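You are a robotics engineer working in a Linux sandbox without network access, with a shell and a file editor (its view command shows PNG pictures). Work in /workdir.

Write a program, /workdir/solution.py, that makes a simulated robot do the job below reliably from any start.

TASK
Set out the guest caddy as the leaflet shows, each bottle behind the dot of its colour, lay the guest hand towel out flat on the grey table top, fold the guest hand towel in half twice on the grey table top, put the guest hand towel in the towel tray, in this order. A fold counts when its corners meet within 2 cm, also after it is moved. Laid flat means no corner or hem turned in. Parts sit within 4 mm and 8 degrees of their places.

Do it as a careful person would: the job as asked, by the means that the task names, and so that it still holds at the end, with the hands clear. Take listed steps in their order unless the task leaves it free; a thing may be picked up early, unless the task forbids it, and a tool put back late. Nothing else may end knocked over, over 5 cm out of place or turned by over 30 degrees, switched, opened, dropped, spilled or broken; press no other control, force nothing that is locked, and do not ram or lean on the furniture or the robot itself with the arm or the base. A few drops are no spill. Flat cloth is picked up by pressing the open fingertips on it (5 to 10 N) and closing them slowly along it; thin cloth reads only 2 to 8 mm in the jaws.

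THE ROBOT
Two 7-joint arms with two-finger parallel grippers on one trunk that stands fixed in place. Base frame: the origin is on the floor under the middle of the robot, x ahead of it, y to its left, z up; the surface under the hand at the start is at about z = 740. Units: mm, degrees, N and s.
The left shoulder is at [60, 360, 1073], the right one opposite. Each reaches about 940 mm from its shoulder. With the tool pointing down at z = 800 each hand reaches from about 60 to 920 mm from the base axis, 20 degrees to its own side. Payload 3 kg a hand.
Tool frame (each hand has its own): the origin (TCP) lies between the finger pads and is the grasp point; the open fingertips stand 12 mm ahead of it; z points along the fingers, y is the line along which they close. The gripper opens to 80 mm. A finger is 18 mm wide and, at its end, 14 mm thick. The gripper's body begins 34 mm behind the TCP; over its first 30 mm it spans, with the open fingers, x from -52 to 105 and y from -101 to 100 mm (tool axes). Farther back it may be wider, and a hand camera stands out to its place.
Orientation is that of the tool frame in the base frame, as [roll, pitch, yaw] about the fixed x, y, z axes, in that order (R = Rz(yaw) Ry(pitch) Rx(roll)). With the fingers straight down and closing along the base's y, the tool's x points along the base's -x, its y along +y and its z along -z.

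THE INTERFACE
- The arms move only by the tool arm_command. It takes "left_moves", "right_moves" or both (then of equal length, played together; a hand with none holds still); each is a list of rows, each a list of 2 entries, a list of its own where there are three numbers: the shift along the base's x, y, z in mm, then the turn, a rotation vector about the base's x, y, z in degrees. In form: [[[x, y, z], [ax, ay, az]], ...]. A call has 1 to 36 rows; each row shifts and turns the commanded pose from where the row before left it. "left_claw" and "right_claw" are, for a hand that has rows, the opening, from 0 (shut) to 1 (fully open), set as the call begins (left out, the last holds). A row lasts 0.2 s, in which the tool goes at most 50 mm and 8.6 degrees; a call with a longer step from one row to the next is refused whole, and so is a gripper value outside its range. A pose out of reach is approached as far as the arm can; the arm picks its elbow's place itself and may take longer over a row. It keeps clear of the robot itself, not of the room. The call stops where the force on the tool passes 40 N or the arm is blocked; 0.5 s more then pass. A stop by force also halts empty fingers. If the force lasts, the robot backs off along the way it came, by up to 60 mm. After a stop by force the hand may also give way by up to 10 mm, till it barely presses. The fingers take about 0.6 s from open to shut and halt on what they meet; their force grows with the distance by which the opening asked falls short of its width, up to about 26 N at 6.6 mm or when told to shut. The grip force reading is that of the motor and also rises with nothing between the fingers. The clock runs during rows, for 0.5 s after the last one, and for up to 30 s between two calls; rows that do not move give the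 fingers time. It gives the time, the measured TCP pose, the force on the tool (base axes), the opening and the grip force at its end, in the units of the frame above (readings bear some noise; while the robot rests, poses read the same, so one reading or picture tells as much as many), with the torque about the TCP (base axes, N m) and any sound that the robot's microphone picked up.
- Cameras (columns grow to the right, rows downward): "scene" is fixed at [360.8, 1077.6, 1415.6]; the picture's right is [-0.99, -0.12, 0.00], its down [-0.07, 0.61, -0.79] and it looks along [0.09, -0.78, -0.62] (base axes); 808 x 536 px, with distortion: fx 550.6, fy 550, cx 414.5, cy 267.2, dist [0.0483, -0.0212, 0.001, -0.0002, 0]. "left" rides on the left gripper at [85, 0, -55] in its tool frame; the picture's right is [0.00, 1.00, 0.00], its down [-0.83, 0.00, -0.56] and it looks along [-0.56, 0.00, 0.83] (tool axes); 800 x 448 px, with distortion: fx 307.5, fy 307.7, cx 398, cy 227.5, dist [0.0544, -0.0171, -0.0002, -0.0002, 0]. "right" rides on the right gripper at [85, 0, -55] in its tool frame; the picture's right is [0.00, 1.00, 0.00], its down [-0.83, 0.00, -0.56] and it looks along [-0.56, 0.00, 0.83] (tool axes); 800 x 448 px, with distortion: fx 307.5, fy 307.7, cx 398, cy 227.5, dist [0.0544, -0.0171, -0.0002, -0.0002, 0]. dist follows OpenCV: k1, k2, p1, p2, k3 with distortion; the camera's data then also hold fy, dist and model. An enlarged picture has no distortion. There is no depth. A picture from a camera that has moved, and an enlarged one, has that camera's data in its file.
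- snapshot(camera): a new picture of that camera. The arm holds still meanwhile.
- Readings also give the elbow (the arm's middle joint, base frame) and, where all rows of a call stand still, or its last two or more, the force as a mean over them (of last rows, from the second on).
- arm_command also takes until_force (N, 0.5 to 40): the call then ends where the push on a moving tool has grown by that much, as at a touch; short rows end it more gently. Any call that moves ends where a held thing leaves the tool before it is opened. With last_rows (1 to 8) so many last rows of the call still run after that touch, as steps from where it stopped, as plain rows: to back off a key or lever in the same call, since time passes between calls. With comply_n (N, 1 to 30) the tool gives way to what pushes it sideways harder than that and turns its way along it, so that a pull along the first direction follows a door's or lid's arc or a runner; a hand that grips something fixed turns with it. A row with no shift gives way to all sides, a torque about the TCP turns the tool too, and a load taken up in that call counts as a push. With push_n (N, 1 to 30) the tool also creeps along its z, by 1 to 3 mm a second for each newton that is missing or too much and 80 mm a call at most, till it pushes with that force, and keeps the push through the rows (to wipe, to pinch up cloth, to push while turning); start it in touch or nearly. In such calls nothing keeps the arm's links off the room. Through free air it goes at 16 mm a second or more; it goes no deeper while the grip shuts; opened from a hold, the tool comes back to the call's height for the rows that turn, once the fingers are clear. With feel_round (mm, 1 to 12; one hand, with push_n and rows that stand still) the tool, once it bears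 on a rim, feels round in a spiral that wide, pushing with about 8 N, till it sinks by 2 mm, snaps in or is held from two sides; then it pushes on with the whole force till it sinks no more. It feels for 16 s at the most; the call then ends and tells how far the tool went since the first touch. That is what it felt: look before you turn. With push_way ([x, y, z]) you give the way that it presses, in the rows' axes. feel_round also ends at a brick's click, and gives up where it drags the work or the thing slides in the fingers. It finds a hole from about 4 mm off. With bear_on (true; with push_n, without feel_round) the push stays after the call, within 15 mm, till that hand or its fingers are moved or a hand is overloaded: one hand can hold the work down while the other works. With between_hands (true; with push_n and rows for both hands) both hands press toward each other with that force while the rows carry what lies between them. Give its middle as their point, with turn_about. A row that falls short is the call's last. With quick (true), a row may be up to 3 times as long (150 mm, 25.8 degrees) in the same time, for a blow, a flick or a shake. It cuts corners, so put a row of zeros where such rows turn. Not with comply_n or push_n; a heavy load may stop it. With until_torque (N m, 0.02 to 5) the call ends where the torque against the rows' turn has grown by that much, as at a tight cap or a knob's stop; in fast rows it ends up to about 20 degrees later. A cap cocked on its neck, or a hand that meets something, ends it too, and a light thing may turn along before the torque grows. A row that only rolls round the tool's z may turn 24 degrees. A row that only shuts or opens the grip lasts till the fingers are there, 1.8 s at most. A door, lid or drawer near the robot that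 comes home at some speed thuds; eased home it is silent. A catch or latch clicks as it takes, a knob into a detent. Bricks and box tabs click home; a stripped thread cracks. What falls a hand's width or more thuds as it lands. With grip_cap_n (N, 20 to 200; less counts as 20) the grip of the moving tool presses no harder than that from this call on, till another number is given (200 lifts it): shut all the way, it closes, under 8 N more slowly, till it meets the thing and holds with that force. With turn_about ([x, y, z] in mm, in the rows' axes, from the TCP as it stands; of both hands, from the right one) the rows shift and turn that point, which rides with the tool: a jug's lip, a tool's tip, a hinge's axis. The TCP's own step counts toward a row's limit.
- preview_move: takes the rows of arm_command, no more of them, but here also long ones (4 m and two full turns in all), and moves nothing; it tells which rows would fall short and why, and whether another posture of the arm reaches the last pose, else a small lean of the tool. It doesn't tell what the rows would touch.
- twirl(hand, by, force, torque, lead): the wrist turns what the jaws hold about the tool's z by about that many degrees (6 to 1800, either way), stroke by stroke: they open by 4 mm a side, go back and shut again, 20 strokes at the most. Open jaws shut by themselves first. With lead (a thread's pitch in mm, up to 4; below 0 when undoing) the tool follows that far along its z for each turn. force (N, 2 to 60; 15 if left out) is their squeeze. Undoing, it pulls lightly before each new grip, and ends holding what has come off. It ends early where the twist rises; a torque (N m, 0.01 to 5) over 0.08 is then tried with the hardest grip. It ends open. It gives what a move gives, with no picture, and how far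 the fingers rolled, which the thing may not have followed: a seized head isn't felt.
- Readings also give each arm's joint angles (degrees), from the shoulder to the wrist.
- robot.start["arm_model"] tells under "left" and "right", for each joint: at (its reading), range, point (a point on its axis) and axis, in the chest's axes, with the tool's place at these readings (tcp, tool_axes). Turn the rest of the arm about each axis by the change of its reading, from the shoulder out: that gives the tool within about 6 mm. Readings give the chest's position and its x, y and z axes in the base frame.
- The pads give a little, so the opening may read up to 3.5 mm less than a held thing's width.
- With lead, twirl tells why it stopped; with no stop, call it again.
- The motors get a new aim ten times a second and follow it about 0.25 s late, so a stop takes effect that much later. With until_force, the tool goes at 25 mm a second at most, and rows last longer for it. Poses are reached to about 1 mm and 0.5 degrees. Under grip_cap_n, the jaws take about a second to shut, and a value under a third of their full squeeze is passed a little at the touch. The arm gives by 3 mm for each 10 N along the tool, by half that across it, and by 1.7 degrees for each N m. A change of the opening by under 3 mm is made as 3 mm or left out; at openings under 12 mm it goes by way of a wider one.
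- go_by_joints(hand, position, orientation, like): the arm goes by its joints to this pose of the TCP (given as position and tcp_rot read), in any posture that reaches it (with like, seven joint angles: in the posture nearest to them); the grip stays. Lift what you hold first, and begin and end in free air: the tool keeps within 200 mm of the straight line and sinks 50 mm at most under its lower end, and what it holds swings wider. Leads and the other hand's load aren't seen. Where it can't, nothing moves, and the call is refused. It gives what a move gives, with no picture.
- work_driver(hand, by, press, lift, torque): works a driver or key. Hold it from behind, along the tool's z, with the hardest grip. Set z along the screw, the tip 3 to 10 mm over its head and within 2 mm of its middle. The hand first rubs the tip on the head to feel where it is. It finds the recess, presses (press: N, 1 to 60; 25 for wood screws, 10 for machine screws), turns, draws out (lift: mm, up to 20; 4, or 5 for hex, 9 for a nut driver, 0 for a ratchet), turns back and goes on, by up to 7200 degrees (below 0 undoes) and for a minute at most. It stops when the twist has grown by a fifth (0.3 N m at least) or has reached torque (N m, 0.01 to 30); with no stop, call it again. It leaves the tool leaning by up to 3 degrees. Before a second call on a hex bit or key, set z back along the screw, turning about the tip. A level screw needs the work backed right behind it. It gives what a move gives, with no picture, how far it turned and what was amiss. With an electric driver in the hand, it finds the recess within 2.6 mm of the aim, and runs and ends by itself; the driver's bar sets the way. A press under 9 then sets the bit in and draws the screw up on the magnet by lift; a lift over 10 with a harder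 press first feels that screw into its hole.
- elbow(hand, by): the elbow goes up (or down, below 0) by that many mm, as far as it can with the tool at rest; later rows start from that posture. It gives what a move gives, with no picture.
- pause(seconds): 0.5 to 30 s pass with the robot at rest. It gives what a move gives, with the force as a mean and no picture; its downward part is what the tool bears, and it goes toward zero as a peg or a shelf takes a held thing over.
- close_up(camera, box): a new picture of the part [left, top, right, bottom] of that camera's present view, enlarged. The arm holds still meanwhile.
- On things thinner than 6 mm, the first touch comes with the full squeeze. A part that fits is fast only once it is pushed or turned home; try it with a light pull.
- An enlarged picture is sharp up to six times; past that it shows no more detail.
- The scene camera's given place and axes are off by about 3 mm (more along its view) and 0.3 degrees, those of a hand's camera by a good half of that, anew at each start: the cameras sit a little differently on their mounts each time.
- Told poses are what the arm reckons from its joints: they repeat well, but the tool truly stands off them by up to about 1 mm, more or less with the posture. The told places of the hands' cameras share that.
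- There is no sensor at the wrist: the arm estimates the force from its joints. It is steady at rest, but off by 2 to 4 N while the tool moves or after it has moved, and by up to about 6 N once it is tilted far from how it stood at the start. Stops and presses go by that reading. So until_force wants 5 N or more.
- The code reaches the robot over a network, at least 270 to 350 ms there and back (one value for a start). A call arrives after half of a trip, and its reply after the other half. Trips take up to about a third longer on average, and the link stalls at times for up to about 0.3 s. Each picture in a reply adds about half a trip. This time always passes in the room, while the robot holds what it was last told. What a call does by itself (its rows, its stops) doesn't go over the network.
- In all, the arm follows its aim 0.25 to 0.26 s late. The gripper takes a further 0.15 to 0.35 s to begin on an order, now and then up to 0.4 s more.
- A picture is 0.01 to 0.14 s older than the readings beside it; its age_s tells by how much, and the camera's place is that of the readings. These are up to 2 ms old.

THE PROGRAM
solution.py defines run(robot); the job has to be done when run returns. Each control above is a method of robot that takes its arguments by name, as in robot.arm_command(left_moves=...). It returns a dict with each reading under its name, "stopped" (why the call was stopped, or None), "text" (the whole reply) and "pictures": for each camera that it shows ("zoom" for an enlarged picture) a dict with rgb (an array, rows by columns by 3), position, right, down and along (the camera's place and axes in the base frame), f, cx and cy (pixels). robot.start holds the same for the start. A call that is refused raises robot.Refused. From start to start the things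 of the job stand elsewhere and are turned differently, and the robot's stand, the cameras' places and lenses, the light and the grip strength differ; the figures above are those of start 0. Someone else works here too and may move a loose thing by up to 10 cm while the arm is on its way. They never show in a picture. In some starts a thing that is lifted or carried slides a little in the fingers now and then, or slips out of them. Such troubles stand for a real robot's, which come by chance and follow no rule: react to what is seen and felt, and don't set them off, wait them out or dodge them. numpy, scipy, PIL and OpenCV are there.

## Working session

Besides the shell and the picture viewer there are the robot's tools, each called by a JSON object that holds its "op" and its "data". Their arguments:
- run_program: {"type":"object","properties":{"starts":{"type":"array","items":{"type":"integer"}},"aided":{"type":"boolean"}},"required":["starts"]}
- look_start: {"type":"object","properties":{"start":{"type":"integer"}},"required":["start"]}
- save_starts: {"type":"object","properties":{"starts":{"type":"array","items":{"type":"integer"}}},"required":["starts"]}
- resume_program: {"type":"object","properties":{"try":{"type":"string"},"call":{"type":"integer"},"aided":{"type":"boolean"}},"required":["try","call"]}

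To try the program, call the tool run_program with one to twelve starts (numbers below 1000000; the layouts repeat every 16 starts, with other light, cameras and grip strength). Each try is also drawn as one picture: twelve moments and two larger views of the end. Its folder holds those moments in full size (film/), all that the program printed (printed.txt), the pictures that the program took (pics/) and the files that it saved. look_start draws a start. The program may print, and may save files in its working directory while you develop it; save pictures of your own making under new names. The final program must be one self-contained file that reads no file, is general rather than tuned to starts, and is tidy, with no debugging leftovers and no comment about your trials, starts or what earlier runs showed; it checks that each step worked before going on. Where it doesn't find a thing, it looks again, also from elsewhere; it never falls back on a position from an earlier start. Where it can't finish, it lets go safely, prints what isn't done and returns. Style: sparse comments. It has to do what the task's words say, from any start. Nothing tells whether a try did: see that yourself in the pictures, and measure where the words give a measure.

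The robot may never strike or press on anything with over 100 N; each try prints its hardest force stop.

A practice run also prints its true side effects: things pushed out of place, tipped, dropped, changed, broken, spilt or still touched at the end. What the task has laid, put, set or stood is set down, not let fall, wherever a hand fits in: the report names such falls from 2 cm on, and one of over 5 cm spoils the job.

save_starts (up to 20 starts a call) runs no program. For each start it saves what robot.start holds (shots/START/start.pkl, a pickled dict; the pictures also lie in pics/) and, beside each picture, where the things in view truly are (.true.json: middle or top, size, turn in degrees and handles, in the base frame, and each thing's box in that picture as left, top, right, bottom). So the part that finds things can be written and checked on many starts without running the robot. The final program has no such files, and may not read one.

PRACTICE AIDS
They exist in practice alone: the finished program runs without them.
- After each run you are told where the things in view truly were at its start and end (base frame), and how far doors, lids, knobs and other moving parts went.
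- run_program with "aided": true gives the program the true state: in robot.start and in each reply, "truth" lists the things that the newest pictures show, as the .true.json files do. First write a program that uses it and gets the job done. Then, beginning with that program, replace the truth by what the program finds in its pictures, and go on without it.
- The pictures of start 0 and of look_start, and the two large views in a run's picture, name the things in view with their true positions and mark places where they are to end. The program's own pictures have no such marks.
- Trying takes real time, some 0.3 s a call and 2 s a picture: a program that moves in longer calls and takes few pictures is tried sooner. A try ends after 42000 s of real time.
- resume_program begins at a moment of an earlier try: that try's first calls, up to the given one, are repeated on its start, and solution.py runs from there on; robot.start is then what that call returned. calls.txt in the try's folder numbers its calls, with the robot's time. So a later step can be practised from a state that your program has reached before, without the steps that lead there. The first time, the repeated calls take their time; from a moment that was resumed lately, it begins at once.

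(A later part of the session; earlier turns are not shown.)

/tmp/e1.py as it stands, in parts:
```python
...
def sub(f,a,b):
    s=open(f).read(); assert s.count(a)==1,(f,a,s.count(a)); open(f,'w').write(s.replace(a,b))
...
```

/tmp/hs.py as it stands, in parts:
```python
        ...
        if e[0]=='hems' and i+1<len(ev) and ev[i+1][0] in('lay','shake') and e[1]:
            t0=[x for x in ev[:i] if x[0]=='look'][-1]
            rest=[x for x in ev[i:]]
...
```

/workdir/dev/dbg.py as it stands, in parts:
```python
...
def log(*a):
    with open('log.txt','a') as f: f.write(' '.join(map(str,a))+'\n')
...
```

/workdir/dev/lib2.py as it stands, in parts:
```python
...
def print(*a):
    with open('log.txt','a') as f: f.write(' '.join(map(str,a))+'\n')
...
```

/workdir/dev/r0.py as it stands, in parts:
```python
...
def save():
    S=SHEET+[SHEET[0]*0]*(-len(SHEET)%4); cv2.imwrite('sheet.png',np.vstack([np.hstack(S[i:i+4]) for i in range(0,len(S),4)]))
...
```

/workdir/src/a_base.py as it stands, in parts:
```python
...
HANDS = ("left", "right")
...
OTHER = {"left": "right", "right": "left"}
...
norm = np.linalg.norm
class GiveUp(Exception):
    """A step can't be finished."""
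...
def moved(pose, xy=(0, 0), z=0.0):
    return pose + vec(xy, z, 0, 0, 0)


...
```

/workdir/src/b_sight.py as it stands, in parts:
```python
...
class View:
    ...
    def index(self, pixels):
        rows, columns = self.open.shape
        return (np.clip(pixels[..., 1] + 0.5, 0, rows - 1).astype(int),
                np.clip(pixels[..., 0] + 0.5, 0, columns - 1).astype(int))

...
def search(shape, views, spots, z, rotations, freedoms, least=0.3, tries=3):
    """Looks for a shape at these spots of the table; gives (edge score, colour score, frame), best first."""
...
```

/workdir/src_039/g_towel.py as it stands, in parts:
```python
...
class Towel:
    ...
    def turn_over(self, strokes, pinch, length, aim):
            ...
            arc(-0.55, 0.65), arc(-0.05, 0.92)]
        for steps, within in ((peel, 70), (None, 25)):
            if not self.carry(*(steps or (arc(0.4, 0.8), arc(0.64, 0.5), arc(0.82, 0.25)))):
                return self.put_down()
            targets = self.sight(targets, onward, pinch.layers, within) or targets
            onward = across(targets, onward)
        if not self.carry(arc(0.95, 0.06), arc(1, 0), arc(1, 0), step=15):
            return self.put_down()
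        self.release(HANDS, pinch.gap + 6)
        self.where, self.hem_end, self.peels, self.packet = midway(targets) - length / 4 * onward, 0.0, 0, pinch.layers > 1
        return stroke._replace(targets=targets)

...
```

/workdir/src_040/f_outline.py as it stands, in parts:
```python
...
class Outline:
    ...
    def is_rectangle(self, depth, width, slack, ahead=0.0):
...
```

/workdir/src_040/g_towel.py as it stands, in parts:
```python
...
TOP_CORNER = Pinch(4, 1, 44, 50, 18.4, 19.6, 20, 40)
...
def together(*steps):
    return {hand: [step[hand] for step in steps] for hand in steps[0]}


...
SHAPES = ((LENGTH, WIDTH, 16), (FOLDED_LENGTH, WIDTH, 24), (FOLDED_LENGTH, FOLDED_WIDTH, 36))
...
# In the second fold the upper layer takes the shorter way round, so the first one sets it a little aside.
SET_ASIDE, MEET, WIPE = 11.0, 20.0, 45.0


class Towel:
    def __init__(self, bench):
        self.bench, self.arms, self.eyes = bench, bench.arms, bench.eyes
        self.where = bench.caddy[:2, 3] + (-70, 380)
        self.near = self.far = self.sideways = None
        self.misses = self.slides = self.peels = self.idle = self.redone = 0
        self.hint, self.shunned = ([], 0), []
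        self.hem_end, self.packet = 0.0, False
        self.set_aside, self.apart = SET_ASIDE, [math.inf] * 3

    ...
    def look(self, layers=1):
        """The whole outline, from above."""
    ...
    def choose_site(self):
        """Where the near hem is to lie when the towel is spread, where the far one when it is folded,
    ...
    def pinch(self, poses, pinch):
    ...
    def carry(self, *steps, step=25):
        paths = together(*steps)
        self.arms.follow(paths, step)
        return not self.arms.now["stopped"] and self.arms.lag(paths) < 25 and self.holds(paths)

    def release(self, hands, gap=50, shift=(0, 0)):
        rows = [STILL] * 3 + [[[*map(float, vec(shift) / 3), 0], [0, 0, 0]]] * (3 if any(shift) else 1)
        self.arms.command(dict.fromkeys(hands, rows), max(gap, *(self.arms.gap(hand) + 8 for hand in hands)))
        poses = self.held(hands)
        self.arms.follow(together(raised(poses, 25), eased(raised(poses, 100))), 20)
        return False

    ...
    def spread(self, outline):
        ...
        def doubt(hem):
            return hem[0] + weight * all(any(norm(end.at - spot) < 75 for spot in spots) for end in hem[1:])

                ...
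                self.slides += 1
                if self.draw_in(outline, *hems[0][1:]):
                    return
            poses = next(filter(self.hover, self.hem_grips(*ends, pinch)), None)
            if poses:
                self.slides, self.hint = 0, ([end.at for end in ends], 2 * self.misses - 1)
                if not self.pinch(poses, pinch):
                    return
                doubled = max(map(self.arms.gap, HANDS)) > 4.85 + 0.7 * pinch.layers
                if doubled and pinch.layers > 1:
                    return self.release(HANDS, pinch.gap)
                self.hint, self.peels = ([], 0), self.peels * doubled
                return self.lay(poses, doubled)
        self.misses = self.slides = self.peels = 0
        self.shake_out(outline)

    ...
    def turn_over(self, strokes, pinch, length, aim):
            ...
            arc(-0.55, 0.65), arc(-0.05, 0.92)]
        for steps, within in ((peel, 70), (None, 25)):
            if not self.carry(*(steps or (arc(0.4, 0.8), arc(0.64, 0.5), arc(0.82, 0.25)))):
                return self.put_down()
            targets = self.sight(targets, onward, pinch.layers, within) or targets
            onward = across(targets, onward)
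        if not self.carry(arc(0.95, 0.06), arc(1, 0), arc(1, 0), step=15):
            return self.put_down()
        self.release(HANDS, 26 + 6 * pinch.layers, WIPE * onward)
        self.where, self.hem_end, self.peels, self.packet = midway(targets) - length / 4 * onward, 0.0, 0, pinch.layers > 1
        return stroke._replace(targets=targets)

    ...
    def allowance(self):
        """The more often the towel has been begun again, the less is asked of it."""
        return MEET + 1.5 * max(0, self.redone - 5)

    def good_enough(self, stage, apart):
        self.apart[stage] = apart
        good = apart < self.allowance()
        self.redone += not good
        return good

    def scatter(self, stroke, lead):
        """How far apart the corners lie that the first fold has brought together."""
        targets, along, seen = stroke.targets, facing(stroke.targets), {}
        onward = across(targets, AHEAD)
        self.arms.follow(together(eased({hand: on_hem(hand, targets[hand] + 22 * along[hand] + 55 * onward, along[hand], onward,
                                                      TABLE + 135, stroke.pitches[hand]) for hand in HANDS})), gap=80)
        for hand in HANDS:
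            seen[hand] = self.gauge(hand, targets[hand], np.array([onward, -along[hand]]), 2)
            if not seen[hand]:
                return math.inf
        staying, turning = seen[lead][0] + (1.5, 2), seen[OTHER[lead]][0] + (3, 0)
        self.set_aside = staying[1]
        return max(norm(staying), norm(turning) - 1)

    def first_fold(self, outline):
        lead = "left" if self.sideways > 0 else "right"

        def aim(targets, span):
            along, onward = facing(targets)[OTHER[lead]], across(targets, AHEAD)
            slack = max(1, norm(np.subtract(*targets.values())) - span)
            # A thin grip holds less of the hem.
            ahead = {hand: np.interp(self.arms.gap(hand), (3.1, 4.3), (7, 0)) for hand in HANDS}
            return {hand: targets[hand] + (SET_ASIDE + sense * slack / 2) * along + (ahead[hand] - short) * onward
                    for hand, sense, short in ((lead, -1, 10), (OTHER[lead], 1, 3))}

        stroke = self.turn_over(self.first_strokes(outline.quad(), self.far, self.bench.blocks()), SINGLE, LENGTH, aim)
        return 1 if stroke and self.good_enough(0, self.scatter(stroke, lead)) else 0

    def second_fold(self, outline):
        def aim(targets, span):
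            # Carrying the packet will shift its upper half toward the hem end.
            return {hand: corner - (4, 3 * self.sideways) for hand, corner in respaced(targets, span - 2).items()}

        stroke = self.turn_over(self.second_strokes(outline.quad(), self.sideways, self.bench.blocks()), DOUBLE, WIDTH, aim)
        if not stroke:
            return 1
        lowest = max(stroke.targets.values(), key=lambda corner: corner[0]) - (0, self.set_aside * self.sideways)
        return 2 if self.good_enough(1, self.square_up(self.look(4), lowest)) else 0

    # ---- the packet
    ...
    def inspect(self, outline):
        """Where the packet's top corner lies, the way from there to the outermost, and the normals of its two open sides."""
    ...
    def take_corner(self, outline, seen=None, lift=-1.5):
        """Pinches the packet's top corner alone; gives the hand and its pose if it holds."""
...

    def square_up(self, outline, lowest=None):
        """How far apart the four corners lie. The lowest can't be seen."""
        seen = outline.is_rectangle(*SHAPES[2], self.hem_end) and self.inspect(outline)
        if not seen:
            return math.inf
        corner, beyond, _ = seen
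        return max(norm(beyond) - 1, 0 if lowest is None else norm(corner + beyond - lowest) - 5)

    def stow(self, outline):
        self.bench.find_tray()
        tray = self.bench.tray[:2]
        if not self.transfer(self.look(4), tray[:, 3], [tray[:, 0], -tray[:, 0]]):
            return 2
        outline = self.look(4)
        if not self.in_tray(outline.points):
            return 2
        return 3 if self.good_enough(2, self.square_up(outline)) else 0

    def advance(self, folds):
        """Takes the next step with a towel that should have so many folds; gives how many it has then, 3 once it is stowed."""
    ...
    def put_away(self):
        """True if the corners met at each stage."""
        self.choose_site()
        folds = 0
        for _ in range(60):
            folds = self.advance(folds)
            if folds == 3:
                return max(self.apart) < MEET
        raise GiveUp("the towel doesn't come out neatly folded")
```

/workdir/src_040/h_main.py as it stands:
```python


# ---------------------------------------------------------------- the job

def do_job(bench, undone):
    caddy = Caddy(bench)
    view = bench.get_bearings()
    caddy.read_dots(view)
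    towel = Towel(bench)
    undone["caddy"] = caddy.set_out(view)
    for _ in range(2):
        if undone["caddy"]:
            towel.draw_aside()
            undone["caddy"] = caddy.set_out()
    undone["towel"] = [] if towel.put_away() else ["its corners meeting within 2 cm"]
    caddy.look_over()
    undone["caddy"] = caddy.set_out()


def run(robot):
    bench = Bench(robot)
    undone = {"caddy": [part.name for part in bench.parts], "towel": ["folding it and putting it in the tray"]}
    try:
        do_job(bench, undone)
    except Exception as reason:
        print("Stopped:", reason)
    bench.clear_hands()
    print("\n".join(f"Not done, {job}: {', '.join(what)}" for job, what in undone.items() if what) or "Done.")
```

```bash
cd /workdir; cat dev/dbg.py; cat dev/c3.py | head -40; cat dev/w8t.py; cat src/f_outline.py
```

```text
import time
np.set_printoptions(suppress=True,precision=1,linewidth=200)
def log(*a):
    with open('log.txt','a') as f: f.write(' '.join(map(str,a))+'\n')
class Spy:
    def __init__(s,r): s._r=r; s.start=r.start; s.Refused=r.Refused; s.truth={}; s.n=0; s.t=0; s.note(r.start)
    def note(s,r):
        for t in r.get('truth') or []:
            if 'centre' in t or t['name']=='grey table top': s.truth[t['name']]=t
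        s.seen=[t['name'] for t in r.get('truth') or []]
    def __getattr__(s,n):
        f=getattr(s._r,n)
        def g(**k):
            try: r=f(**k)
            except s.Refused as e:
                log('  REFUSED',n,e); raise
            s.n+=1; s.t=r.get('t',s.t)
            if 'pictures' in r and r['pictures']:
                s.note(r)
                if r.get('truth'):
                    import json; json.dump(r['truth'],open(f'truth_{s.n:03d}.json','w'))
            if n=='preview_move':
                if 'every row is' not in r['text']: log('  PREVIEW',s.n,r['text'][:260])
            elif r.get('stopped'): log('  STOP',s.n,s.t,r['stopped'][:160])
            for a in r:
                if 'out of reach' in a: log('  SHORT',s.n,s.t,a,r[a])
            return r
        return g

def guarded(f):
    def run(robot):
        global SPY
        SPY=Spy(robot)
        try: f(SPY)
        except Exception:
            import traceback; log('CRASH',traceback.format_exc()[-900:])
    return run
NAMES={'green bottle':'guest shampoo bottle','yellow bottle':'guest conditioner bottle','pink bottle':'guest lotion bottle','beaker':'guest beaker','toothbrush':'guest toothbrush','soap dish':'guest soap dish','soap':'guest soap'}
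SPY=None
def short(a):
    if isinstance(a,Part): return a.name
    if isinstance(a,Plan): return f'Plan({a.cost:.0f} {a.hand} {a.pick.round()} {a.place.round()})'
    if isinstance(a,np.ndarray) and a.shape==(4,4): return f'F{a[:3,3]}{Rotation.from_matrix(a[:3,:3]).as_euler("xyz",degrees=True)}'
    if isinstance(a,(View,Shape)): return '.'
    if isinstance(a,(list,tuple)): return '['+' '.join(map(short,a[:4]))+']'
    if isinstance(a,(float,np.floating)): return f'{a:.2f}'
    return str(a)
def tr(n):
    t=SPY.truth.get(NAMES.get(n,n)); return t and f"T{t['centre'][:2]} z{t['foot_top_z'][0]} tilt{t['tilt']} yaw{t['yaw']}"+('' if NAMES.get(n,n) in SPY.seen else '?')
LAST=[]
_fit=fit
def fit(*a,**k):
    r=_fit(*a,**k); LAST.append(round(r[1],2)); return r
def trace(cls,name,extra=lambda s,*a:'',args=True):
    f=getattr(cls,name)
    def g(s,*a,**k):
        n=len(LAST); t0=time.process_time(); r=f(s,*a,**k); dt=time.process_time()-t0
        log(SPY.n,SPY.t,name,*(short(x) for x in a if args or isinstance(x,Part)),'->',short(r),LAST[n:][:5] or '',extra(s,*a),f'cpu{dt:.0f}' if dt>2 else ''); return r
    setattr(cls,name,g)
def err(s,p,*a):
    t=SPY.truth.get(NAMES[p.name]); return 'None '+str(tr(p.name)) if p.frame is None or not t else f'err{p.middle()-t["centre"]}'
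def trace_caddy():
    trace(Caddy,'detect',err); trace(Caddy,'recover',err); trace(Caddy,'carrying_height',args=False); trace(Caddy,'see_brush_in_hole',lambda s,*a:tr('toothbrush')); trace(Caddy,'plan'); trace(Caddy,'pick',lambda s,p,pl:f'gap {s.arms.gap(pl.hand)} {tr(p.name)}',False)
    trace(Caddy,'gauge',lambda s,p,h,held,v:f'from {short(held)} gap {s.arms.gap(h)} {tr(p.name)}',False); trace(Caddy,'gauge_brush',args=False); trace(Caddy,'lower',args=False)
    trace(Caddy,'is_home',lambda s,p,v:f'{tr(p.name)} seat{s.seat(p)[:2,3]} caddy{s.bench.caddy[:2,3]} {tr("guest caddy")}'); trace(Caddy,'set_down',args=False); trace(Caddy,'set_out')
    trace(Bench,'get_bearings',lambda s:f'{short(s.caddy)} {short(s.leaflet)} {short(s.tray)} {s.edge}')
    f=Caddy.refit
    def refit(s,p,v,**k):
        r=f(s,p,v,**k)
        if not r or v.eye[2]<1100: log(SPY.n,'  refit',p.name,r,LAST[-1],err(s,p))
        return r
    Caddy.refit=refit
    f2=Bench.spot_caddy
    def sc(s,*a):
        n=len(LAST); r=f2(s,*a); t=SPY.truth.get('guest caddy')
        if len(LAST)>n+1 or LAST[-1]<.6: log(SPY.n,'  spot_caddy',r,LAST[n:],t and s.caddy is not None and s.caddy[:2,3]-t['centre'][:2])
        return r
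exec(open('/workdir/dev/w7t.py').read().replace('LIMIT=560',''))
Caddy.read_dots=lambda *a:0
Caddy.set_out=lambda *a:[]
Q=[0]
_dt=Towel.draw_taut
def draw_taut(s,h): Q[0]+=1; _dt(s,h); return 188 if Q[0]==2 else 125
Towel.draw_taut=draw_taut
Z=[0]
def scatter(s,st,l): Z[0]+=1; return 30 if Z[0]==1 else 5
Towel.scatter=scatter
Y=[0]
_sq2=Towel.square_up
def sq2(s,o,l=None): Y[0]+=1; r=_sq2(s,o,l); return 50 if Y[0]==1 else r
Towel.square_up=sq2


# ---------------------------------------------------------------- the towel's outline

WIDTH, LENGTH, LAYER = 297.0, 411.0, 6.0
Corner = namedtuple("Corner", "at inward angle doubt step")


def line_through(points):
    """The middle, direction and scatter of points along a line."""
    middle = points.mean(0)
    _, spread, axis = np.linalg.svd(points - middle, full_matrices=False)
    return middle, axis[0] * np.sign(axis[0] @ (points[-1] - points[0]) + 1e-9), spread[1] / math.sqrt(len(points))


def crossing(a, u, b, v):
    return a + u * ((b - a) @ left_of(v)) / (u @ left_of(v) + 1e-9)


class Outline:
    """The rim of the towel on the table, anticlockwise in steps of 2 mm, where it lies so many layers deep."""

    def __init__(self, view, layers=1):
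        self.points, self.seen, self.area, self.corners = np.zeros((0, 2)), np.zeros(0, bool), 0.0, []
        mask = cv2.morphologyEx(np.uint8(view.mask("purple")) & view.open, cv2.MORPH_CLOSE, np.ones((3, 3)))
        bulk = cv2.morphologyEx(mask, cv2.MORPH_OPEN, np.ones((15, 15)))
        _, pieces = cv2.connectedComponents(mask)
        spots = view.onto(np.argwhere(bulk[::4, ::4])[:, ::-1] * 4, TABLE) if bulk[::4, ::4].any() else np.zeros((0, 2))
        near = pieces[::4, ::4][bulk[::4, ::4] > 0][(np.abs(spots - (560, 50)) < (440, 700)).all(1)]
        if len(near) < 40:
            return
        large = cv2.resize(np.float32(pieces == np.bincount(near).argmax()), None, fx=3, fy=3)
        rims = cv2.findContours(np.uint8(large > 0.5), cv2.RETR_EXTERNAL, cv2.CHAIN_APPROX_NONE)[0]
        pixels = (max(rims, key=len)[:, 0] - 1) / 3
        high, low = view.onto(pixels, TABLE + LAYER * layers), view.onto(pixels, TABLE + 1)
        sense = np.sign(cv2.contourArea(np.float32(high), True))
        inward = sense * left_of(np.roll(high, -12, 0) - np.roll(high, 12, 0))
        points = np.where(((view.eye[:2] - high) * inward).sum(1, keepdims=True) < 0, low, high)[::int(sense)]
        points = np.mean([np.roll(points, k, 0) for k in range(-3, 4)], 0)
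        run = np.cumsum(norm(points - np.roll(points, 1, 0), axis=1))
        at = np.arange(0, run[-1], 2.0)
        self.points = np.column_stack([np.interp(at, run, c) for c in points.T])
        seen = cv2.erode(view.open, np.ones((7, 7)))[view.index(pixels)][::int(sense)]
        self.seen = np.interp(at, run, seen) > 0.99
        self.area = cv2.contourArea(np.float32(self.points)) / (WIDTH * LENGTH)
        self.find_corners()

    def find_corners(self):
        """A corner of the towel is square and sharp, between straight hems; a fold seldom is all that."""
        points = self.points
        before, after = unit(points - np.roll(points, 10, 0)), unit(np.roll(points, -10, 0) - points)
        bend = np.degrees(np.arctan2((left_of(before) * after).sum(1), (before * after).sum(1)))
        for i in np.flatnonzero((bend > 45) & (bend >= np.max([np.roll(bend, k) for k in range(-10, 11)], 0))):
            arms = [points.take(i + np.arange(*span), 0, mode="wrap") for span in ((-17, -2), (3, 18))]
            if self.seen.take(i + np.arange(-9, 10), mode="wrap").all():
                (a, u, first), (b, v, second) = map(line_through, arms)
                angle, tip = 180 - wrap(heading(v) - heading(u), 90), crossing(a, u, b, v)
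                blunt = norm(points.take(i + np.arange(-4, 5), 0, mode="wrap") - tip, axis=1).min()
                doubt = abs(angle - 88) / 15 + blunt / 3 + (first + second) / 1.5
                self.corners.append(Corner(tip if blunt < 6 else points[i], unit(v - u), angle, doubt, i))

    def plain_spot(self, step):
        middle, along, _ = line_through(self.points.take(step + np.arange(-12, 13), 0, mode="wrap"))
        return Corner(middle, left_of(along), 180.0, 3.5, step % len(self.points))

    def hems(self):
        """(doubt, first end, second end) for stretches of the rim that may be a short hem, likeliest first."""
        pairs, found = list(itertools.permutations(self.corners, 2)), []
        for corner in self.corners:
            pairs += [(corner, self.plain_spot(corner.step + 140)), (self.plain_spot(corner.step - 140), corner)]
        for a, b in pairs:
            chord, rim = norm(a.at - b.at), 2 * ((b.step - a.step) % len(self.points))
            if 190 < chord < 420:
                misfit = min(abs(rim - WIDTH), abs(rim - LENGTH) + 30) / 20 + (rim - chord) / 40
                found.append((a.doubt + b.doubt + misfit, a, b))
        return sorted(found, key=lambda hem: hem[0])

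    @property
    def middle(self):
        return (self.points.min(0) + self.points.max(0)) / 2

    def inside(self, xy):
        return cv2.pointPolygonTest(np.float32(self.points), tuple(xy), True)

    def square_corner(self, xy, yaw, within):
        """Where the outermost layers near xy end, for a corner that points toward yaw; None if it isn't in view."""
        near = np.flatnonzero(norm(self.points - xy, axis=1) < within)
        if not len(near):
            return None
        tip = near[np.argmax(self.points[near] @ way(yaw))]
        steps = tip + np.arange(-14, 15)
        rim, normals = self.points.take(steps, 0, mode="wrap"), way(yaw + vec(-45, 45))
        corner = (rim @ normals.T).max(0) @ normals
        good = self.seen.take(steps[7:-7], mode="wrap").all() and norm(corner - self.points[tip]) < 19
        return corner if good else None

    def quad(self, ahead=0.0):
        """Looking that way, the corners at the far right, far left, near left and near right; None if it has no four."""
        yaws = wrap(cv2.minAreaRect(np.float32(self.points))[2], ahead, 90) + vec(-45, 45, 135, 225)
        corners = [self.square_corner(self.middle, yaw, LENGTH) for yaw in yaws]
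        return None if any(corner is None for corner in corners) else np.array(corners)

    def end_corners(self, ahead):
        quad = self.quad(ahead)
        return [Corner(quad[i], unit(unit(quad[[i - 1, i + 1]] - quad[i]).sum(0)), 90.0, 0.0, 0) for i in (0, 1)]

    def is_rectangle(self, depth, width, slack, ahead=0.0):
        quad = self.quad(ahead)
        if quad is None:
            return False
        lengths = norm(quad - np.roll(quad, 1, 0), axis=1)
        filled = self.area * WIDTH * LENGTH / cv2.contourArea(np.float32(quad))
        return np.abs(lengths - [depth, width] * 2).max() < slack and abs(filled - 1) < 0.07


def top_corner(view, near, normals, layers):
    """The corner of the uppermost layer: going outward along either normal, it ends at the first dark line."""
    steps, ends = np.arange(-70.0, 36.0), vec(-25, -25)
    for k in (0, 1, 0, 1):
        beside = ends[1 - k] - np.arange(7, 24, 2)
        spots = near + steps[:, None, None] * normals[k] + beside[:, None] * normals[1 - k]
        pixels = np.float32(view.pixels(at_height(spots, TABLE + LAYER * layers)))
        profile = np.log(cv2.remap(np.float32(view.image[..., 0]), pixels, None, cv2.INTER_LINEAR).clip(0.02))
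        dark = np.flatnonzero(np.median(profile[:-4] - profile[4:], 1) > 0.14)
        if not len(dark):
            return None
        ends[k] = steps[dark[0] + 3]
    return near + ends @ normals
```

```bash
cd /workdir; sed -i "s/t0=\[x for x in ev\[:i\] if x\[0\]=='look'\]\[-1\]/t0=([None]+[x for x in ev[:i] if x[0]=='look'])[-1]\n            if not t0: continue/" /tmp/hs.py; python /tmp/hs.py; ls runs/031_start138 runs/031_start138/pics | tail -30
```

```text
lay -9 1 0 0 None None area None
lay 1 2 0 0 None None area None
lay 2 3 0 0 None None area None
lay 3 4 0 0 None None area None
lay 4 5 0 0 None None area None
lay 5 6 0 0 None None area None
lay 6 8 0 0 None None area None
lay 8 99 0 0 None None area None
shake -9 1 0 0 None None area None
shake 1 2 0 0 None None area None
shake 2 3 0 0 None None area None
shake 3 4 0 0 None None area None
shake 4 5 0 0 None None area None
shake 5 6 0 0 None None area None
shake 6 8 0 0 None None area None
shake 8 99 0 0 None None area None
313_left.json
313_left.png
314_right.json
314_right.png
320_left.json
320_left.png
321_right.json
321_right.png
324_right.json
324_right.png
339_right.json
339_right.png
354_right.json
354_right.png
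373_right.json
373_right.png
394_right.json
394_right.png
396_right.json
396_right.png
417_right.json
417_right.png
419_right.json
419_right.png
421_right.json
421_right.png
425_left.json
425_left.png
428_right.json
428_right.png
```

```bash
cd /workdir; sed -i "s/ look a(\[\\\\d.\]+) .\*\\\\\] (True|False) '/ look a([\\\\d.]+) (.*)'/" /tmp/hs.py; grep -n "re.match" /tmp/hs.py; python /tmp/hs.py; sed -n 76,77p runs/031_start138/log.txt; python - <<'E'
from PIL import Image
ims=[Image.open(f'/workdir/runs/031_start138/pics/{n}.png').resize((600,336)) for n in ('396_right','417_right','419_right','421_right')]
S=Image.new('RGB',(1200,672))
for i,m in enumerate(ims): S.paste(m,(600*(i%2),336*(i//2)))
S.save('/tmp/s138.png')
E
```

```text
8:        m=re.match(r'(\d+) ([\d.]+) look a([\d.]+) (.*)',l)
lay -9 1 0 0 None None area None
lay 1 2 1 1 52.0 52.0 area 0.96
lay 2 3 10 8 69.0 55.0 area 0.71
lay 3 4 36 25 76.0 58.0 area 0.62
lay 4 5 72 60 90.0 86.0 area 0.42
lay 5 6 47 32 90.0 84.0 area 0.36
lay 6 8 39 14 160.0 120.0 area 0.4
lay 8 99 1 1 119.0 119.0 area 0.46
shake -9 1 0 0 None None area None
shake 1 2 0 0 None None area None
shake 2 3 0 0 None None area None
shake 3 4 5 1 153.0 153.0 area 0.49
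shake 4 5 2 1 414.0 414.0 area 0.42
shake 5 6 0 0 None None area None
shake 6 8 13 5 171.0 172.0 area 0.27
shake 8 99 2 1 169.0 169.0 area 0.28
357 772.1 draw_taut 110.00 -> 118.91   
CRASH put_away() else ["its corners meeting within 2 cm"]
```

View /tmp/s138.png

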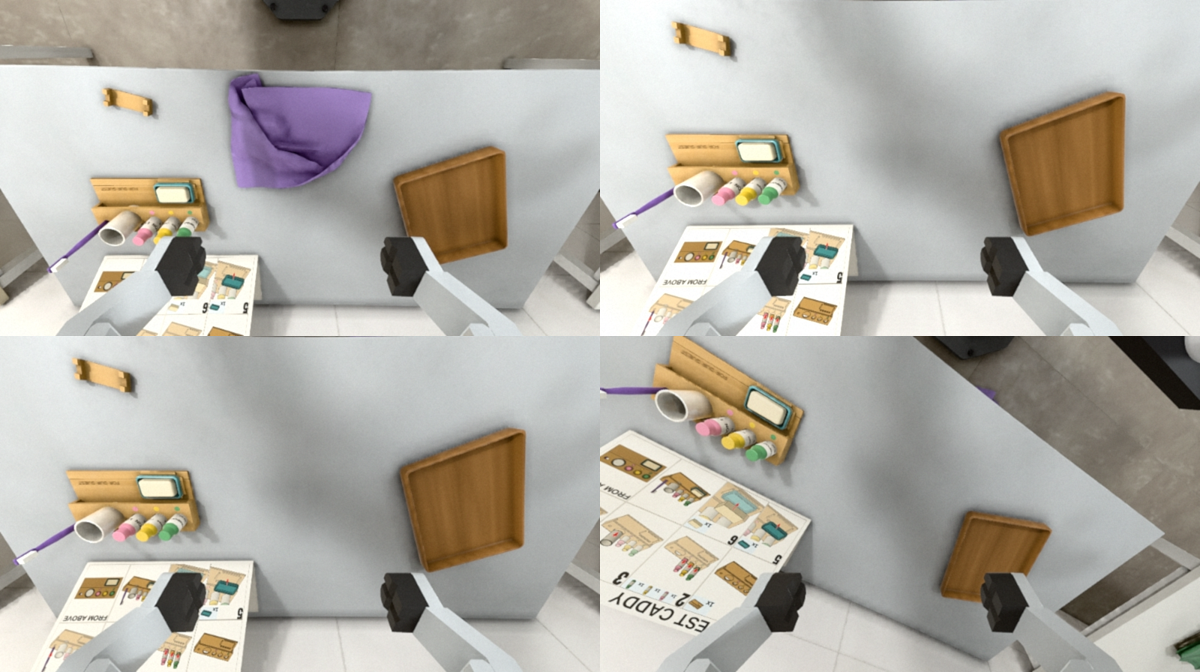

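```bash
cd /workdir; ls runs/031_start138/pics | grep png | tr '\n' ' '; tail -50 runs/031_start138/calls.txt | cut -c1-230 | head -36; ls runs/031_start138 runs/031_start138/film
```

```text
000_left.png 000_right.png 000_scene.png 005_right.png 008_right.png 009_left.png 013_right.png 024_right.png 030_right.png 042_right.png 044_right.png 048_right.png 056_right.png 062_right.png 070_right.png 073_right.png 077_right.png 088_right.png 092_right.png 099_right.png 102_right.png 105_right.png 116_right.png 121_right.png 132_right.png 134_right.png 138_right.png 146_left.png 151_right.png 157_right.png 169_right.png 171_right.png 175_right.png 185_right.png 190_right.png 198_right.png 200_right.png 203_right.png 213_right.png 219_right.png 225_right.png 228_right.png 248_right.png 252_left.png 253_right.png 262_left.png 263_right.png 266_left.png 267_right.png 272_left.png 273_right.png 276_right.png 296_right.png 299_left.png 301_right.png 310_left.png 311_right.png 313_left.png 314_right.png 320_left.png 321_right.png 324_right.png 339_right.png 354_right.png 373_right.png 394_right.png 396_right.png 417_right.png 419_right.png 421_right.png 425_left.png 428_right.png 328 699.1 s arm_command
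329 701.5 s arm_command
330 703.0 s arm_command
331 704.9 s arm_command
332 706.4 s arm_command
333 707.8 s arm_command
334 712.2 s arm_command
335 714.7 s arm_command
336 718.8 s arm_command
337 725.7 s arm_command
338 726.7 s arm_command
339 730.5 s arm_command
340 732.8 s arm_command
341 734.5 s arm_command
342 739.1 s arm_command
343 743.0 s arm_command
344 743.4 s snapshot
345 745.1 s arm_command
346 745.5 s snapshot
347 746.2 s preview_move
348 753.0 s arm_command
349 754.7 s arm_command
350 757.0 s arm_command
351 759.5 s arm_command
352 761.0 s arm_command
353 763.0 s arm_command
354 764.5 s arm_command
355 765.9 s arm_command
356 769.5 s arm_command
357 772.1 s arm_command
358 776.4 s arm_command
359 783.2 s arm_command
360 786.6 s arm_command
361 788.7 s arm_command
362 790.5 s arm_command
363 795.0 s arm_command
runs/031_start138:
calls.txt
film
film.png
log.txt
pics
printed.txt
solution.py
truth_004.json
truth_006.json
truth_007.json
truth_010.json
truth_019.json
truth_024.json
truth_033.json
truth_035.json
truth_038.json
truth_044.json
truth_049.json
truth_055.json
truth_057.json
truth_060.json
truth_069.json
truth_072.json
truth_078.json
truth_080.json
truth_083.json
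truth_092.json
truth_097.json
truth_106.json
truth_108.json
truth_111.json
truth_118.json
truth_122.json
truth_127.json
truth_138.json
truth_140.json
truth_143.json
truth_152.json
truth_157.json
truth_164.json
truth_166.json
truth_169.json
truth_178.json
truth_183.json
truth_189.json
truth_191.json
truth_209.json
truth_212.json
truth_213.json
truth_222.json
truth_223.json
truth_225.json
truth_226.json
truth_231.json
truth_232.json
truth_235.json
truth_253.json
truth_256.json
truth_257.json
truth_266.json
truth_267.json
truth_269.json
truth_270.json
truth_275.json
truth_276.json
truth_279.json
truth_293.json
truth_307.json
truth_324.json
truth_344.json
truth_346.json
truth_365.json
truth_367.json
truth_369.json
truth_373.json
truth_376.json

runs/031_start138/film:
00_0s.png
01_42s.png
02_65s.png
03_101s.png
04_144s.png
05_185s.png
06_262s.png
07_327s.png
08_462s.png
09_640s.png
10_712s.png
11_831s.png
```

```bash
cd /workdir; cat > /tmp/hs2.py <<'E'
import glob,re,collections,ast
import numpy as np
rows=[]
for f in sorted(glob.glob('runs/0[234]*_start*/log.txt')):
    L=open(f).read().split('\n'); edge=None; last=None; d=None; pd=False
    for l in L:
        m=re.search(r'choose_site.* edge (\d+)',l)
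        if m: edge=int(m[1])
        if l.startswith('   hems'):
            x=re.findall(r'(\S\S):([\d.-]+)',l); d=float(x[0][1]) if x else 99
        if l.startswith('   lay'): last=(l.split()[1],d)
        if 'shake_out' in l: last=('shake',d)
        if 'put_down' in l and last: last=('slip',d)
        m=re.match(r'(\d+) ([\d.]+) look a([\d.]+) .*?(\[\[.*\]\]) ([\d.]+) ([\d.]+)',l)
        if m and last and edge:
            C=np.array(ast.literal_eval(m[4])); rows.append((*last,C[:,0].min()-edge,C[:,2].min(),float(m[3]),f,m[2])); last=None
for k in('sure','short','shake','slip'):
    for a,b in((0,4),(4,5),(5,5.5),(5.5,6),(6,100)):
        r=[x for x in rows if x[0]==k and a<=x[1]<b]
        if r: print(k,a,b,len(r),'flat',sum(x[4]>0.95 for x in r),'area',np.round(np.mean([x[4] for x in r]),2),'over edge',[(int(x[2]),int(x[3])) for x in r if x[2]<-3 or x[3]<738])
E
python /tmp/hs2.py
```

```text
sure 0 4 32 flat 31 area 0.99 over edge [(130, 731), (-6, 744), (-24, 724), (-9, 741)]
sure 4 5 61 flat 50 area 0.95 over edge [(-7, 743), (-6, 743), (146, 674), (135, 693), (-19, 703), (-12, 733)]
sure 5 5.5 24 flat 20 area 0.96 over edge []
sure 5.5 6 10 flat 6 area 0.86 over edge []
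sure 6 100 10 flat 3 area 0.78 over edge [(-7, 739), (-10, 743), (-26, 728), (-28, 733)]
short 0 4 6 flat 0 area 0.43 over edge []
short 4 5 11 flat 0 area 0.64 over edge [(-4, 743)]
short 5 5.5 3 flat 0 area 0.59 over edge []
short 5.5 6 5 flat 0 area 0.38 over edge []
short 6 100 21 flat 0 area 0.49 over edge [(-17, 742), (-19, 740)]
shake 0 4 4 flat 0 area 0.36 over edge []
shake 4 5 2 flat 0 area 0.34 over edge []
shake 5 5.5 2 flat 0 area 0.36 over edge []
shake 6 100 29 flat 0 area 0.37 over edge []
slip 0 4 1 flat 0 area 0.53 over edge []
slip 5.5 6 1 flat 0 area 0.43 over edge []
slip 6 100 1 flat 0 area 0.4 over edge []
```

```bash
cd /workdir; cp -r src src_040b; cat > /tmp/e50.py <<'E'
exec(open('/tmp/e1.py').read().split("g='/workdir")[0])
g='/workdir/src/g_towel.py'; h='/workdir/src/h_main.py'
sub(g,"SET_ASIDE, MEET, WIPE = 11.0, 20.0, 45.0\n","SET_ASIDE, MEET = 13.5, 20.0\nPATIENCE = 1450.0\n")
sub(g,"self.misses = self.slides = self.peels = self.idle = self.redone = 0","self.misses = self.slides = self.peels = self.idle = 0")
sub(g,"self.set_aside, self.apart = SET_ASIDE, [math.inf] * 3","self.set_aside, self.apart = SET_ASIDE, {}")
sub(g,"self.release(HANDS, 26 + 6 * pinch.layers, WIPE * onward)","self.release(HANDS, pinch.gap + 6)")
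sub(g,"doubled = max(map(self.arms.gap, HANDS)) > 4.85 + 0.7 * pinch.layers","doubled = max(map(self.arms.gap, HANDS)) > 4.85 + 0.7 * pinch.layers or doubt(hem) > 6")
sub(g,'''        """The more often the towel has been begun again, the less is asked of it."""
        return MEET + 1.5 * max(0, self.redone - 5)

    def good_enough(self, stage, apart):
        self.apart[stage] = apart
        good = apart < self.allowance()
        self.redone += not good
        return good

    def scatter(self, stroke, lead):
        """How far apart the corners lie that the first fold has brought together."""
''','''        """When patience is at an end, a less neat towel is put away rather than none."""
        late = self.arms.now["t"] - PATIENCE
        return MEET if late < 0 else 1.3 * MEET if late < 300 else 2 * MEET

    def scatter(self, stroke, lead):
        """From the corners that the first fold has brought together, how far apart all four will lie after the second."""
''')
sub(g,"        return max(norm(staying), norm(turning) - 1)\n","        return max(norm(staying), 28 - 0.9 * self.set_aside, abs(turning[0] - 7))\n")
sub(g,"((lead, -1, 10), (OTHER[lead], 1, 3))","((lead, -1, 6), (OTHER[lead], 1, 10))")
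sub(g,"return 1 if stroke and self.good_enough(0, self.scatter(stroke, lead)) else 0","return 1 if stroke and self.scatter(stroke, lead) < self.allowance() else 0")
sub(g,"        return 2 if self.good_enough(1, self.square_up(self.look(4), lowest)) else 0\n",
"""        self.apart["table"] = self.square_up(self.look(4), self.allowance() - 2, lowest)
        return 2 if self.apart["table"] < self.allowance() else 0
""")
s=open(g).read()
a=s.index("    def square_up(self, outline, lowest=None):"); b=s.index("    def stow(self, outline):")
s=s[:a]+'''    def square_up(self, outline, wanted, lowest=None):
        """How far apart the four corners lie, if need be after a tug at the top one. The lowest can't be seen."""
        lift, tugs, overhang = 0.0, 0, 0.0
        for tries in range(4):
            seen = outline.is_rectangle(*SHAPES[2], self.hem_end) and self.inspect(outline)
            if not seen:
                return math.inf
            corner, beyond, normals = seen
            if lowest is not None and not tries:
                overhang = norm(corner + beyond - lowest) - 5
            apart = max(norm(beyond) - 1, overhang)
            useful = overhang < wanted and apart < 2 * MEET and (not tugs or apart >= self.allowance() and normals[0] @ beyond > 8)
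            if apart < wanted or not useful or tugs == 2 or tries == 3:
                return apart
            poses = self.take_corner(outline, seen, lift)
            single = poses and max(map(self.arms.gap, poses)) < 7.5
            lift += 0 if single else 2.5 if poses else -2
            if single:
                held, shift, tugs = self.held(poses), (0.7, 0.8) * (normals @ beyond) @ normals, tugs + 1
                self.carry(*[{hand: moved(pose, share * shift, z) for hand, pose in held.items()}
                             for share, z in ((0, 8), (1, 8), (1, 4))], step=4)
            if poses:
                self.release(poses, TOP_CORNER.gap + 6)
            outline = self.look(4)

'''+s[b:]
open(g,'w').write(s)
sub(g,"        return 3 if self.good_enough(2, self.square_up(outline)) else 0\n",
'''        self.apart["tray"] = self.square_up(outline, self.allowance())
        return 3 if self.apart["tray"] < self.allowance() else 0
''')
sub(g,'''        """True if the corners met at each stage."""
        self.choose_site()
        folds = 0
        for _ in range(60):
            folds = self.advance(folds)
            if folds == 3:
                return max(self.apart) < MEET
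        raise GiveUp("the towel doesn't come out neatly folded")
''','''        """Begins again whenever a fold isn't neat. True if the corners met, on the table and in the tray."""
        self.choose_site()
        folds = 0
        while folds < 3:
            if self.arms.now["t"] > PATIENCE + 500 + 70 * folds:
                raise GiveUp("the towel doesn't come out neatly folded")
            folds = self.advance(folds)
        return max(self.apart.values()) < MEET
''')
E
python /tmp/e50.py; grep -n "redone\|good_enough\|WIPE" src/*.py; sed -n 1,433p src/e_caddy.py | tail -200
```

```text
    def carrying_height(self, part, hand, goal, held):
        """As low as leaves room under the part and round the hand all the way."""
        start, blocks = self.arms.pose(hand), self.obstacles(part)
        for height in max(start[2], goal[2] + part.rim + 22) + np.arange(0, CARRY, 20):
            path = [pose for pose in self.arms.route(hand, moved(start, z=height - start[2]), goal, height)
                    if pose[2] >= height]
            path = np.vstack([np.linspace(a, b, 10) for a, b in zip([moved(start, z=height - start[2])] + path, path)])
            points = np.vstack([carry(frame_of(pose) @ held, part.outline()) for pose in path]) - (0, 0, 14)
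            if (min(block.distance(points) for block in blocks) > 6
                    and all(crowding(pose, part.width, blocks) < 10 for pose in path)):
                break
        return height

    # ---- handling

    def grasp(self, part, hand, pose):
        arms = self.arms
        arms.move(hand, moved(pose, z=45), moved(pose, z=45), moved(pose, z=45), gap=part.spread)
        arms.move(hand, pose, step=8, until_force=10)
        if arms.pose(hand)[2] < pose[2] + 3:
            arms.settle(hand, pose)
            arms.hold([hand], gap=0, grip_cap_n=20)
            if self.holding(part, hand):
                return True
        self.let_go(hand)
        return False

    def pick(self, part, plan):
        self.arms.travel(plan.hand, moved(plan.pick, z=HOVER), self.bench.headroom(), gap=80)
        if not self.refit(part, self.eyes.look(plan.hand), close=True):
            return False
        if part.frame[:3, 2] @ plan.start[:3, 2] < 0:
            return False
        shift = self.squared(part, part.frame, plan.start) @ np.linalg.inv(plan.start)
        part.frame, part.strayed = None, True
        return self.grasp(part, plan.hand, pose_of(plan.hand, shift @ frame_of(plan.pick)))

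    def holding(self, part, hand):
        return 0.5 * part.width < self.arms.gap(hand) < part.width + 7

    def let_go(self, hand):
        self.arms.hold([hand], gap=max(self.arms.gap(hand), 0) + 9)
        pose = self.arms.pose(hand)
        if norm(pose[4:]) > 45:
            pose[:3] -= 32 * axes(pose)[:, 2]
        self.arms.move(hand, pose, moved(pose, z=85 - 0.5 * norm(pose[4:])), step=25)
        self.arms.hold([hand], gap=80)

    def gauge(self, part, hand, held, view):
        """The part's frame in the tool's, as this picture shows it; None if it doesn't."""
        tool = self.arms.frame(hand)
        x, y, z = tool[:3, :3].T
        best = 0.22, None
        for slip, swing in ((0, 4), (0, 20), (12, 12), (22, 12))[:2 + 2 * (part.height > 50)]:
            freedoms = [slide(x, 4), slide(z, 7 if slip else 4), pivot(y, swing), slide(y, 1.5)]
            freedoms += [pivot(x, min(swing + 2, 8))] * (part in (self.dish, self.soap))
            frame, score = fit(part.shape, upright((0, 0), -slip) @ tool @ held, [view], freedoms, tool[:3, 3])
            if score > best[0] + 0.08:
                best = score, np.linalg.inv(tool) @ frame
            if score > 0.55:
                break
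        return best[1]

    def gauge_brush(self, hand, held):
        """The held brush is seen end-on by its own hand's camera, so the other one looks at it."""
        arms, other = self.arms, OTHER[hand]
        shown = vec(540, 170 * SIDE[hand], 1040, -180 * SIDE[hand], 60, 0)
        if not arms.travel(hand, shown, 1020, step=40) and not self.holding(self.brush, hand):
            return None
        middle = carry(arms.frame(hand) @ held, (0, 0, 90))
        arms.travel(other, looking(middle, 370, 90 * SIDE[hand], 64), 1080)
        seen = self.gauge(self.brush, hand, held, self.eyes.look(other))
        self.bench.park(other)
        if seen is None:
            return None
        slip = carry(held @ np.linalg.inv(seen), np.zeros(3))
        return rigid(seen[:3, :3], seen[:3, 3] + seen[:3, :3] @ held[:3, :3].T @ slip * (norm(slip) < 4.5))

    def aim(self, part, hand, held):
        """Looks at the held part and the caddy under it; gives the part's frame in the tool's."""
        view = self.eyes.look(hand)
        if part is not self.brush:
            held = self.gauge(part, hand, held, view)
        if held is not None:
            tool = self.arms.frame(hand)
            hidden = part.bodies(tool @ held)
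            if part is self.brush:
                frame, score = fit(CADDY, self.bench.caddy, [view.without(hidden + self.bench.bodies())],
                                   [slide(vec(unit(tool[:2, 1]), 0), 4)])
                self.bench.caddy = frame if score > 0.3 else self.bench.caddy
            else:
                self.bench.spot_caddy(view, hidden)
        return held

    def lower(self, hand, pose, force=6):
        """Gives the height above the pose at which the hand came to a stop."""
        self.arms.move(hand, moved(pose, z=-2), step=4, until_force=force)
        return self.arms.pose(hand)[2] - pose[2]

    def stir(self, hand, pose, rim):
        """Sinks in small circles, so that the part finds the way in by itself."""
        self.arms.move(hand, *[moved(pose, 1.7 * way(60 * k), rim + 2 - k / 5) for k in range(30)], until_force=9)

    def insert(self, part, plan, held):
        arms, hand = self.arms, plan.hand
        place = np.linalg.inv(self.bench.caddy) @ plan.goal
        if part is self.brush and not stands(plan.start):
            held = self.gauge_brush(hand, held)
        for attempt, nudge in enumerate([(0, 0)] * 2 + NUDGES):
            if held is not None and 0 < attempt < 4 and self.holding(part, hand):
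                held = self.aim(part, hand, held)
            if held is None or not self.holding(part, hand):
                return False
            pose = pose_of(hand, self.bench.caddy @ place @ np.linalg.inv(held))
            pose = moved(pose, vec(nudge) * (1.0 if part is self.dish else 2.8))
            above = moved(pose, z=part.rim + (25, 14, 7)[min(attempt, 2)])
            if norm((arms.pose(hand) - pose)[:2]) > 15:
                height = self.carrying_height(part, hand, pose, held)
                if not arms.travel(hand, moved(pose, z=height - pose[2]), height, step=30) or attempt:
                    continue
            if attempt == 0:
                continue
            arms.move(hand, moved(above, z=max(arms.pose(hand)[2] - above[2], 0)), above, above, step=30)
            arms.settle(hand, above)
            if attempt > 1:
                if part is self.dish:
                    self.stir(hand, pose, part.rim)
                short = self.lower(hand, pose)
                if 3 < short < part.rim - 6 or short > part.rim + 4:
                    short = self.lower(hand, pose, 9)
                if short < (6 if part is self.soap else 3.5):
                    return True
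                arms.move(hand, above)
        return False

    def set_down(self, part, hand, pose, held):
        self.arms.travel(hand, moved(pose, z=35), self.carrying_height(part, hand, moved(pose, z=20), held), step=30)
        self.lower(hand, pose, 8)

    def right_brush(self, lenience=1.0):
        """Looks at the brush in its hole from above, and sets it straight by its head where it needs that."""
        arms, brush = self.arms, self.brush
        hand = HANDS[int(self.seat(brush)[1, 3] < 60)]
        for tries in range(6):
            brush.frame = self.seat(brush)
            hover = eased({hand: vec(carry(brush.frame, (0, 0, 226)), -90 * SIDE[hand], 0, 0)})[hand]
            self.bench.park(OTHER[hand])
            arms.travel(hand, hover, self.bench.headroom(), gap=80)
            view = self.eyes.look(hand)
            self.bench.spot_caddy(view)
            brush.frame, seat = self.see_brush_in_hole(view), self.seat(brush)
            brush.home, brush.strayed = brush.frame is not None, True
            if not brush.home:
                break
            off = max(norm(carry(brush.frame - seat, (0, 4, 84))[:2]) / 3.2, abs(heading(seat[:3, :3].T @ brush.frame[:3, 0])) / 7.5)
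            if off < lenience + 0.05 * tries:
                break
            plan = tries < 5 and self.checked(self.options(brush, brush.frame, [seat], self.obstacles(brush)))
            if plan and arms.travel(plan.hand, moved(plan.pick, z=HOVER)) and self.grasp(brush, plan.hand, plan.pick):
                arms.move(plan.hand, moved(plan.pick, z=2), moved(plan.place, z=2), step=5)
                arms.settle(plan.hand, plan.place)
                self.let_go(plan.hand)

    def put_in(self, part):
        plan, direct = self.plan(part)
        if not plan or not self.pick(part, plan):
            return plan is not None
        arms, hand = self.arms, plan.hand
        taken, held = arms.pose(hand), np.linalg.inv(frame_of(plan.place)) @ plan.goal
        arms.move(hand, moved(taken, z=25), step=12)
        done = direct and self.insert(part, plan, held)
        if not done and self.holding(part, hand):
            self.set_down(part, hand, taken if direct else plan.place, held)
        self.let_go(hand)
        if done and part is self.brush:
            self.right_brush()
        elif done and not self.is_home(part, self.eyes.look(hand)) and part is not self.dish:
            self.is_home(part, self.bench.look_at(self.seat(part)[:2, 3] - (30, 0), 340))
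        return True

    def missing(self):
        return [part.name for part in self.parts if not part.home]

    def set_out(self, view=None):
        """Goes through the parts as long as that gets further; gives the names of those that aren't in place."""
        for _ in range(4):
            before = self.missing()
            for part in self.parts:
                for _ in range(8):
                    if part.home or part is self.soap and not self.dish.home:
                        break
                    self.survey(part, view)
                    view = None
                    if part.frame is None or not self.put_in(part):
                        break
            if before and not self.missing():
                self.look_over()
            if self.missing() in (before, []):
                break
        return self.missing()
```

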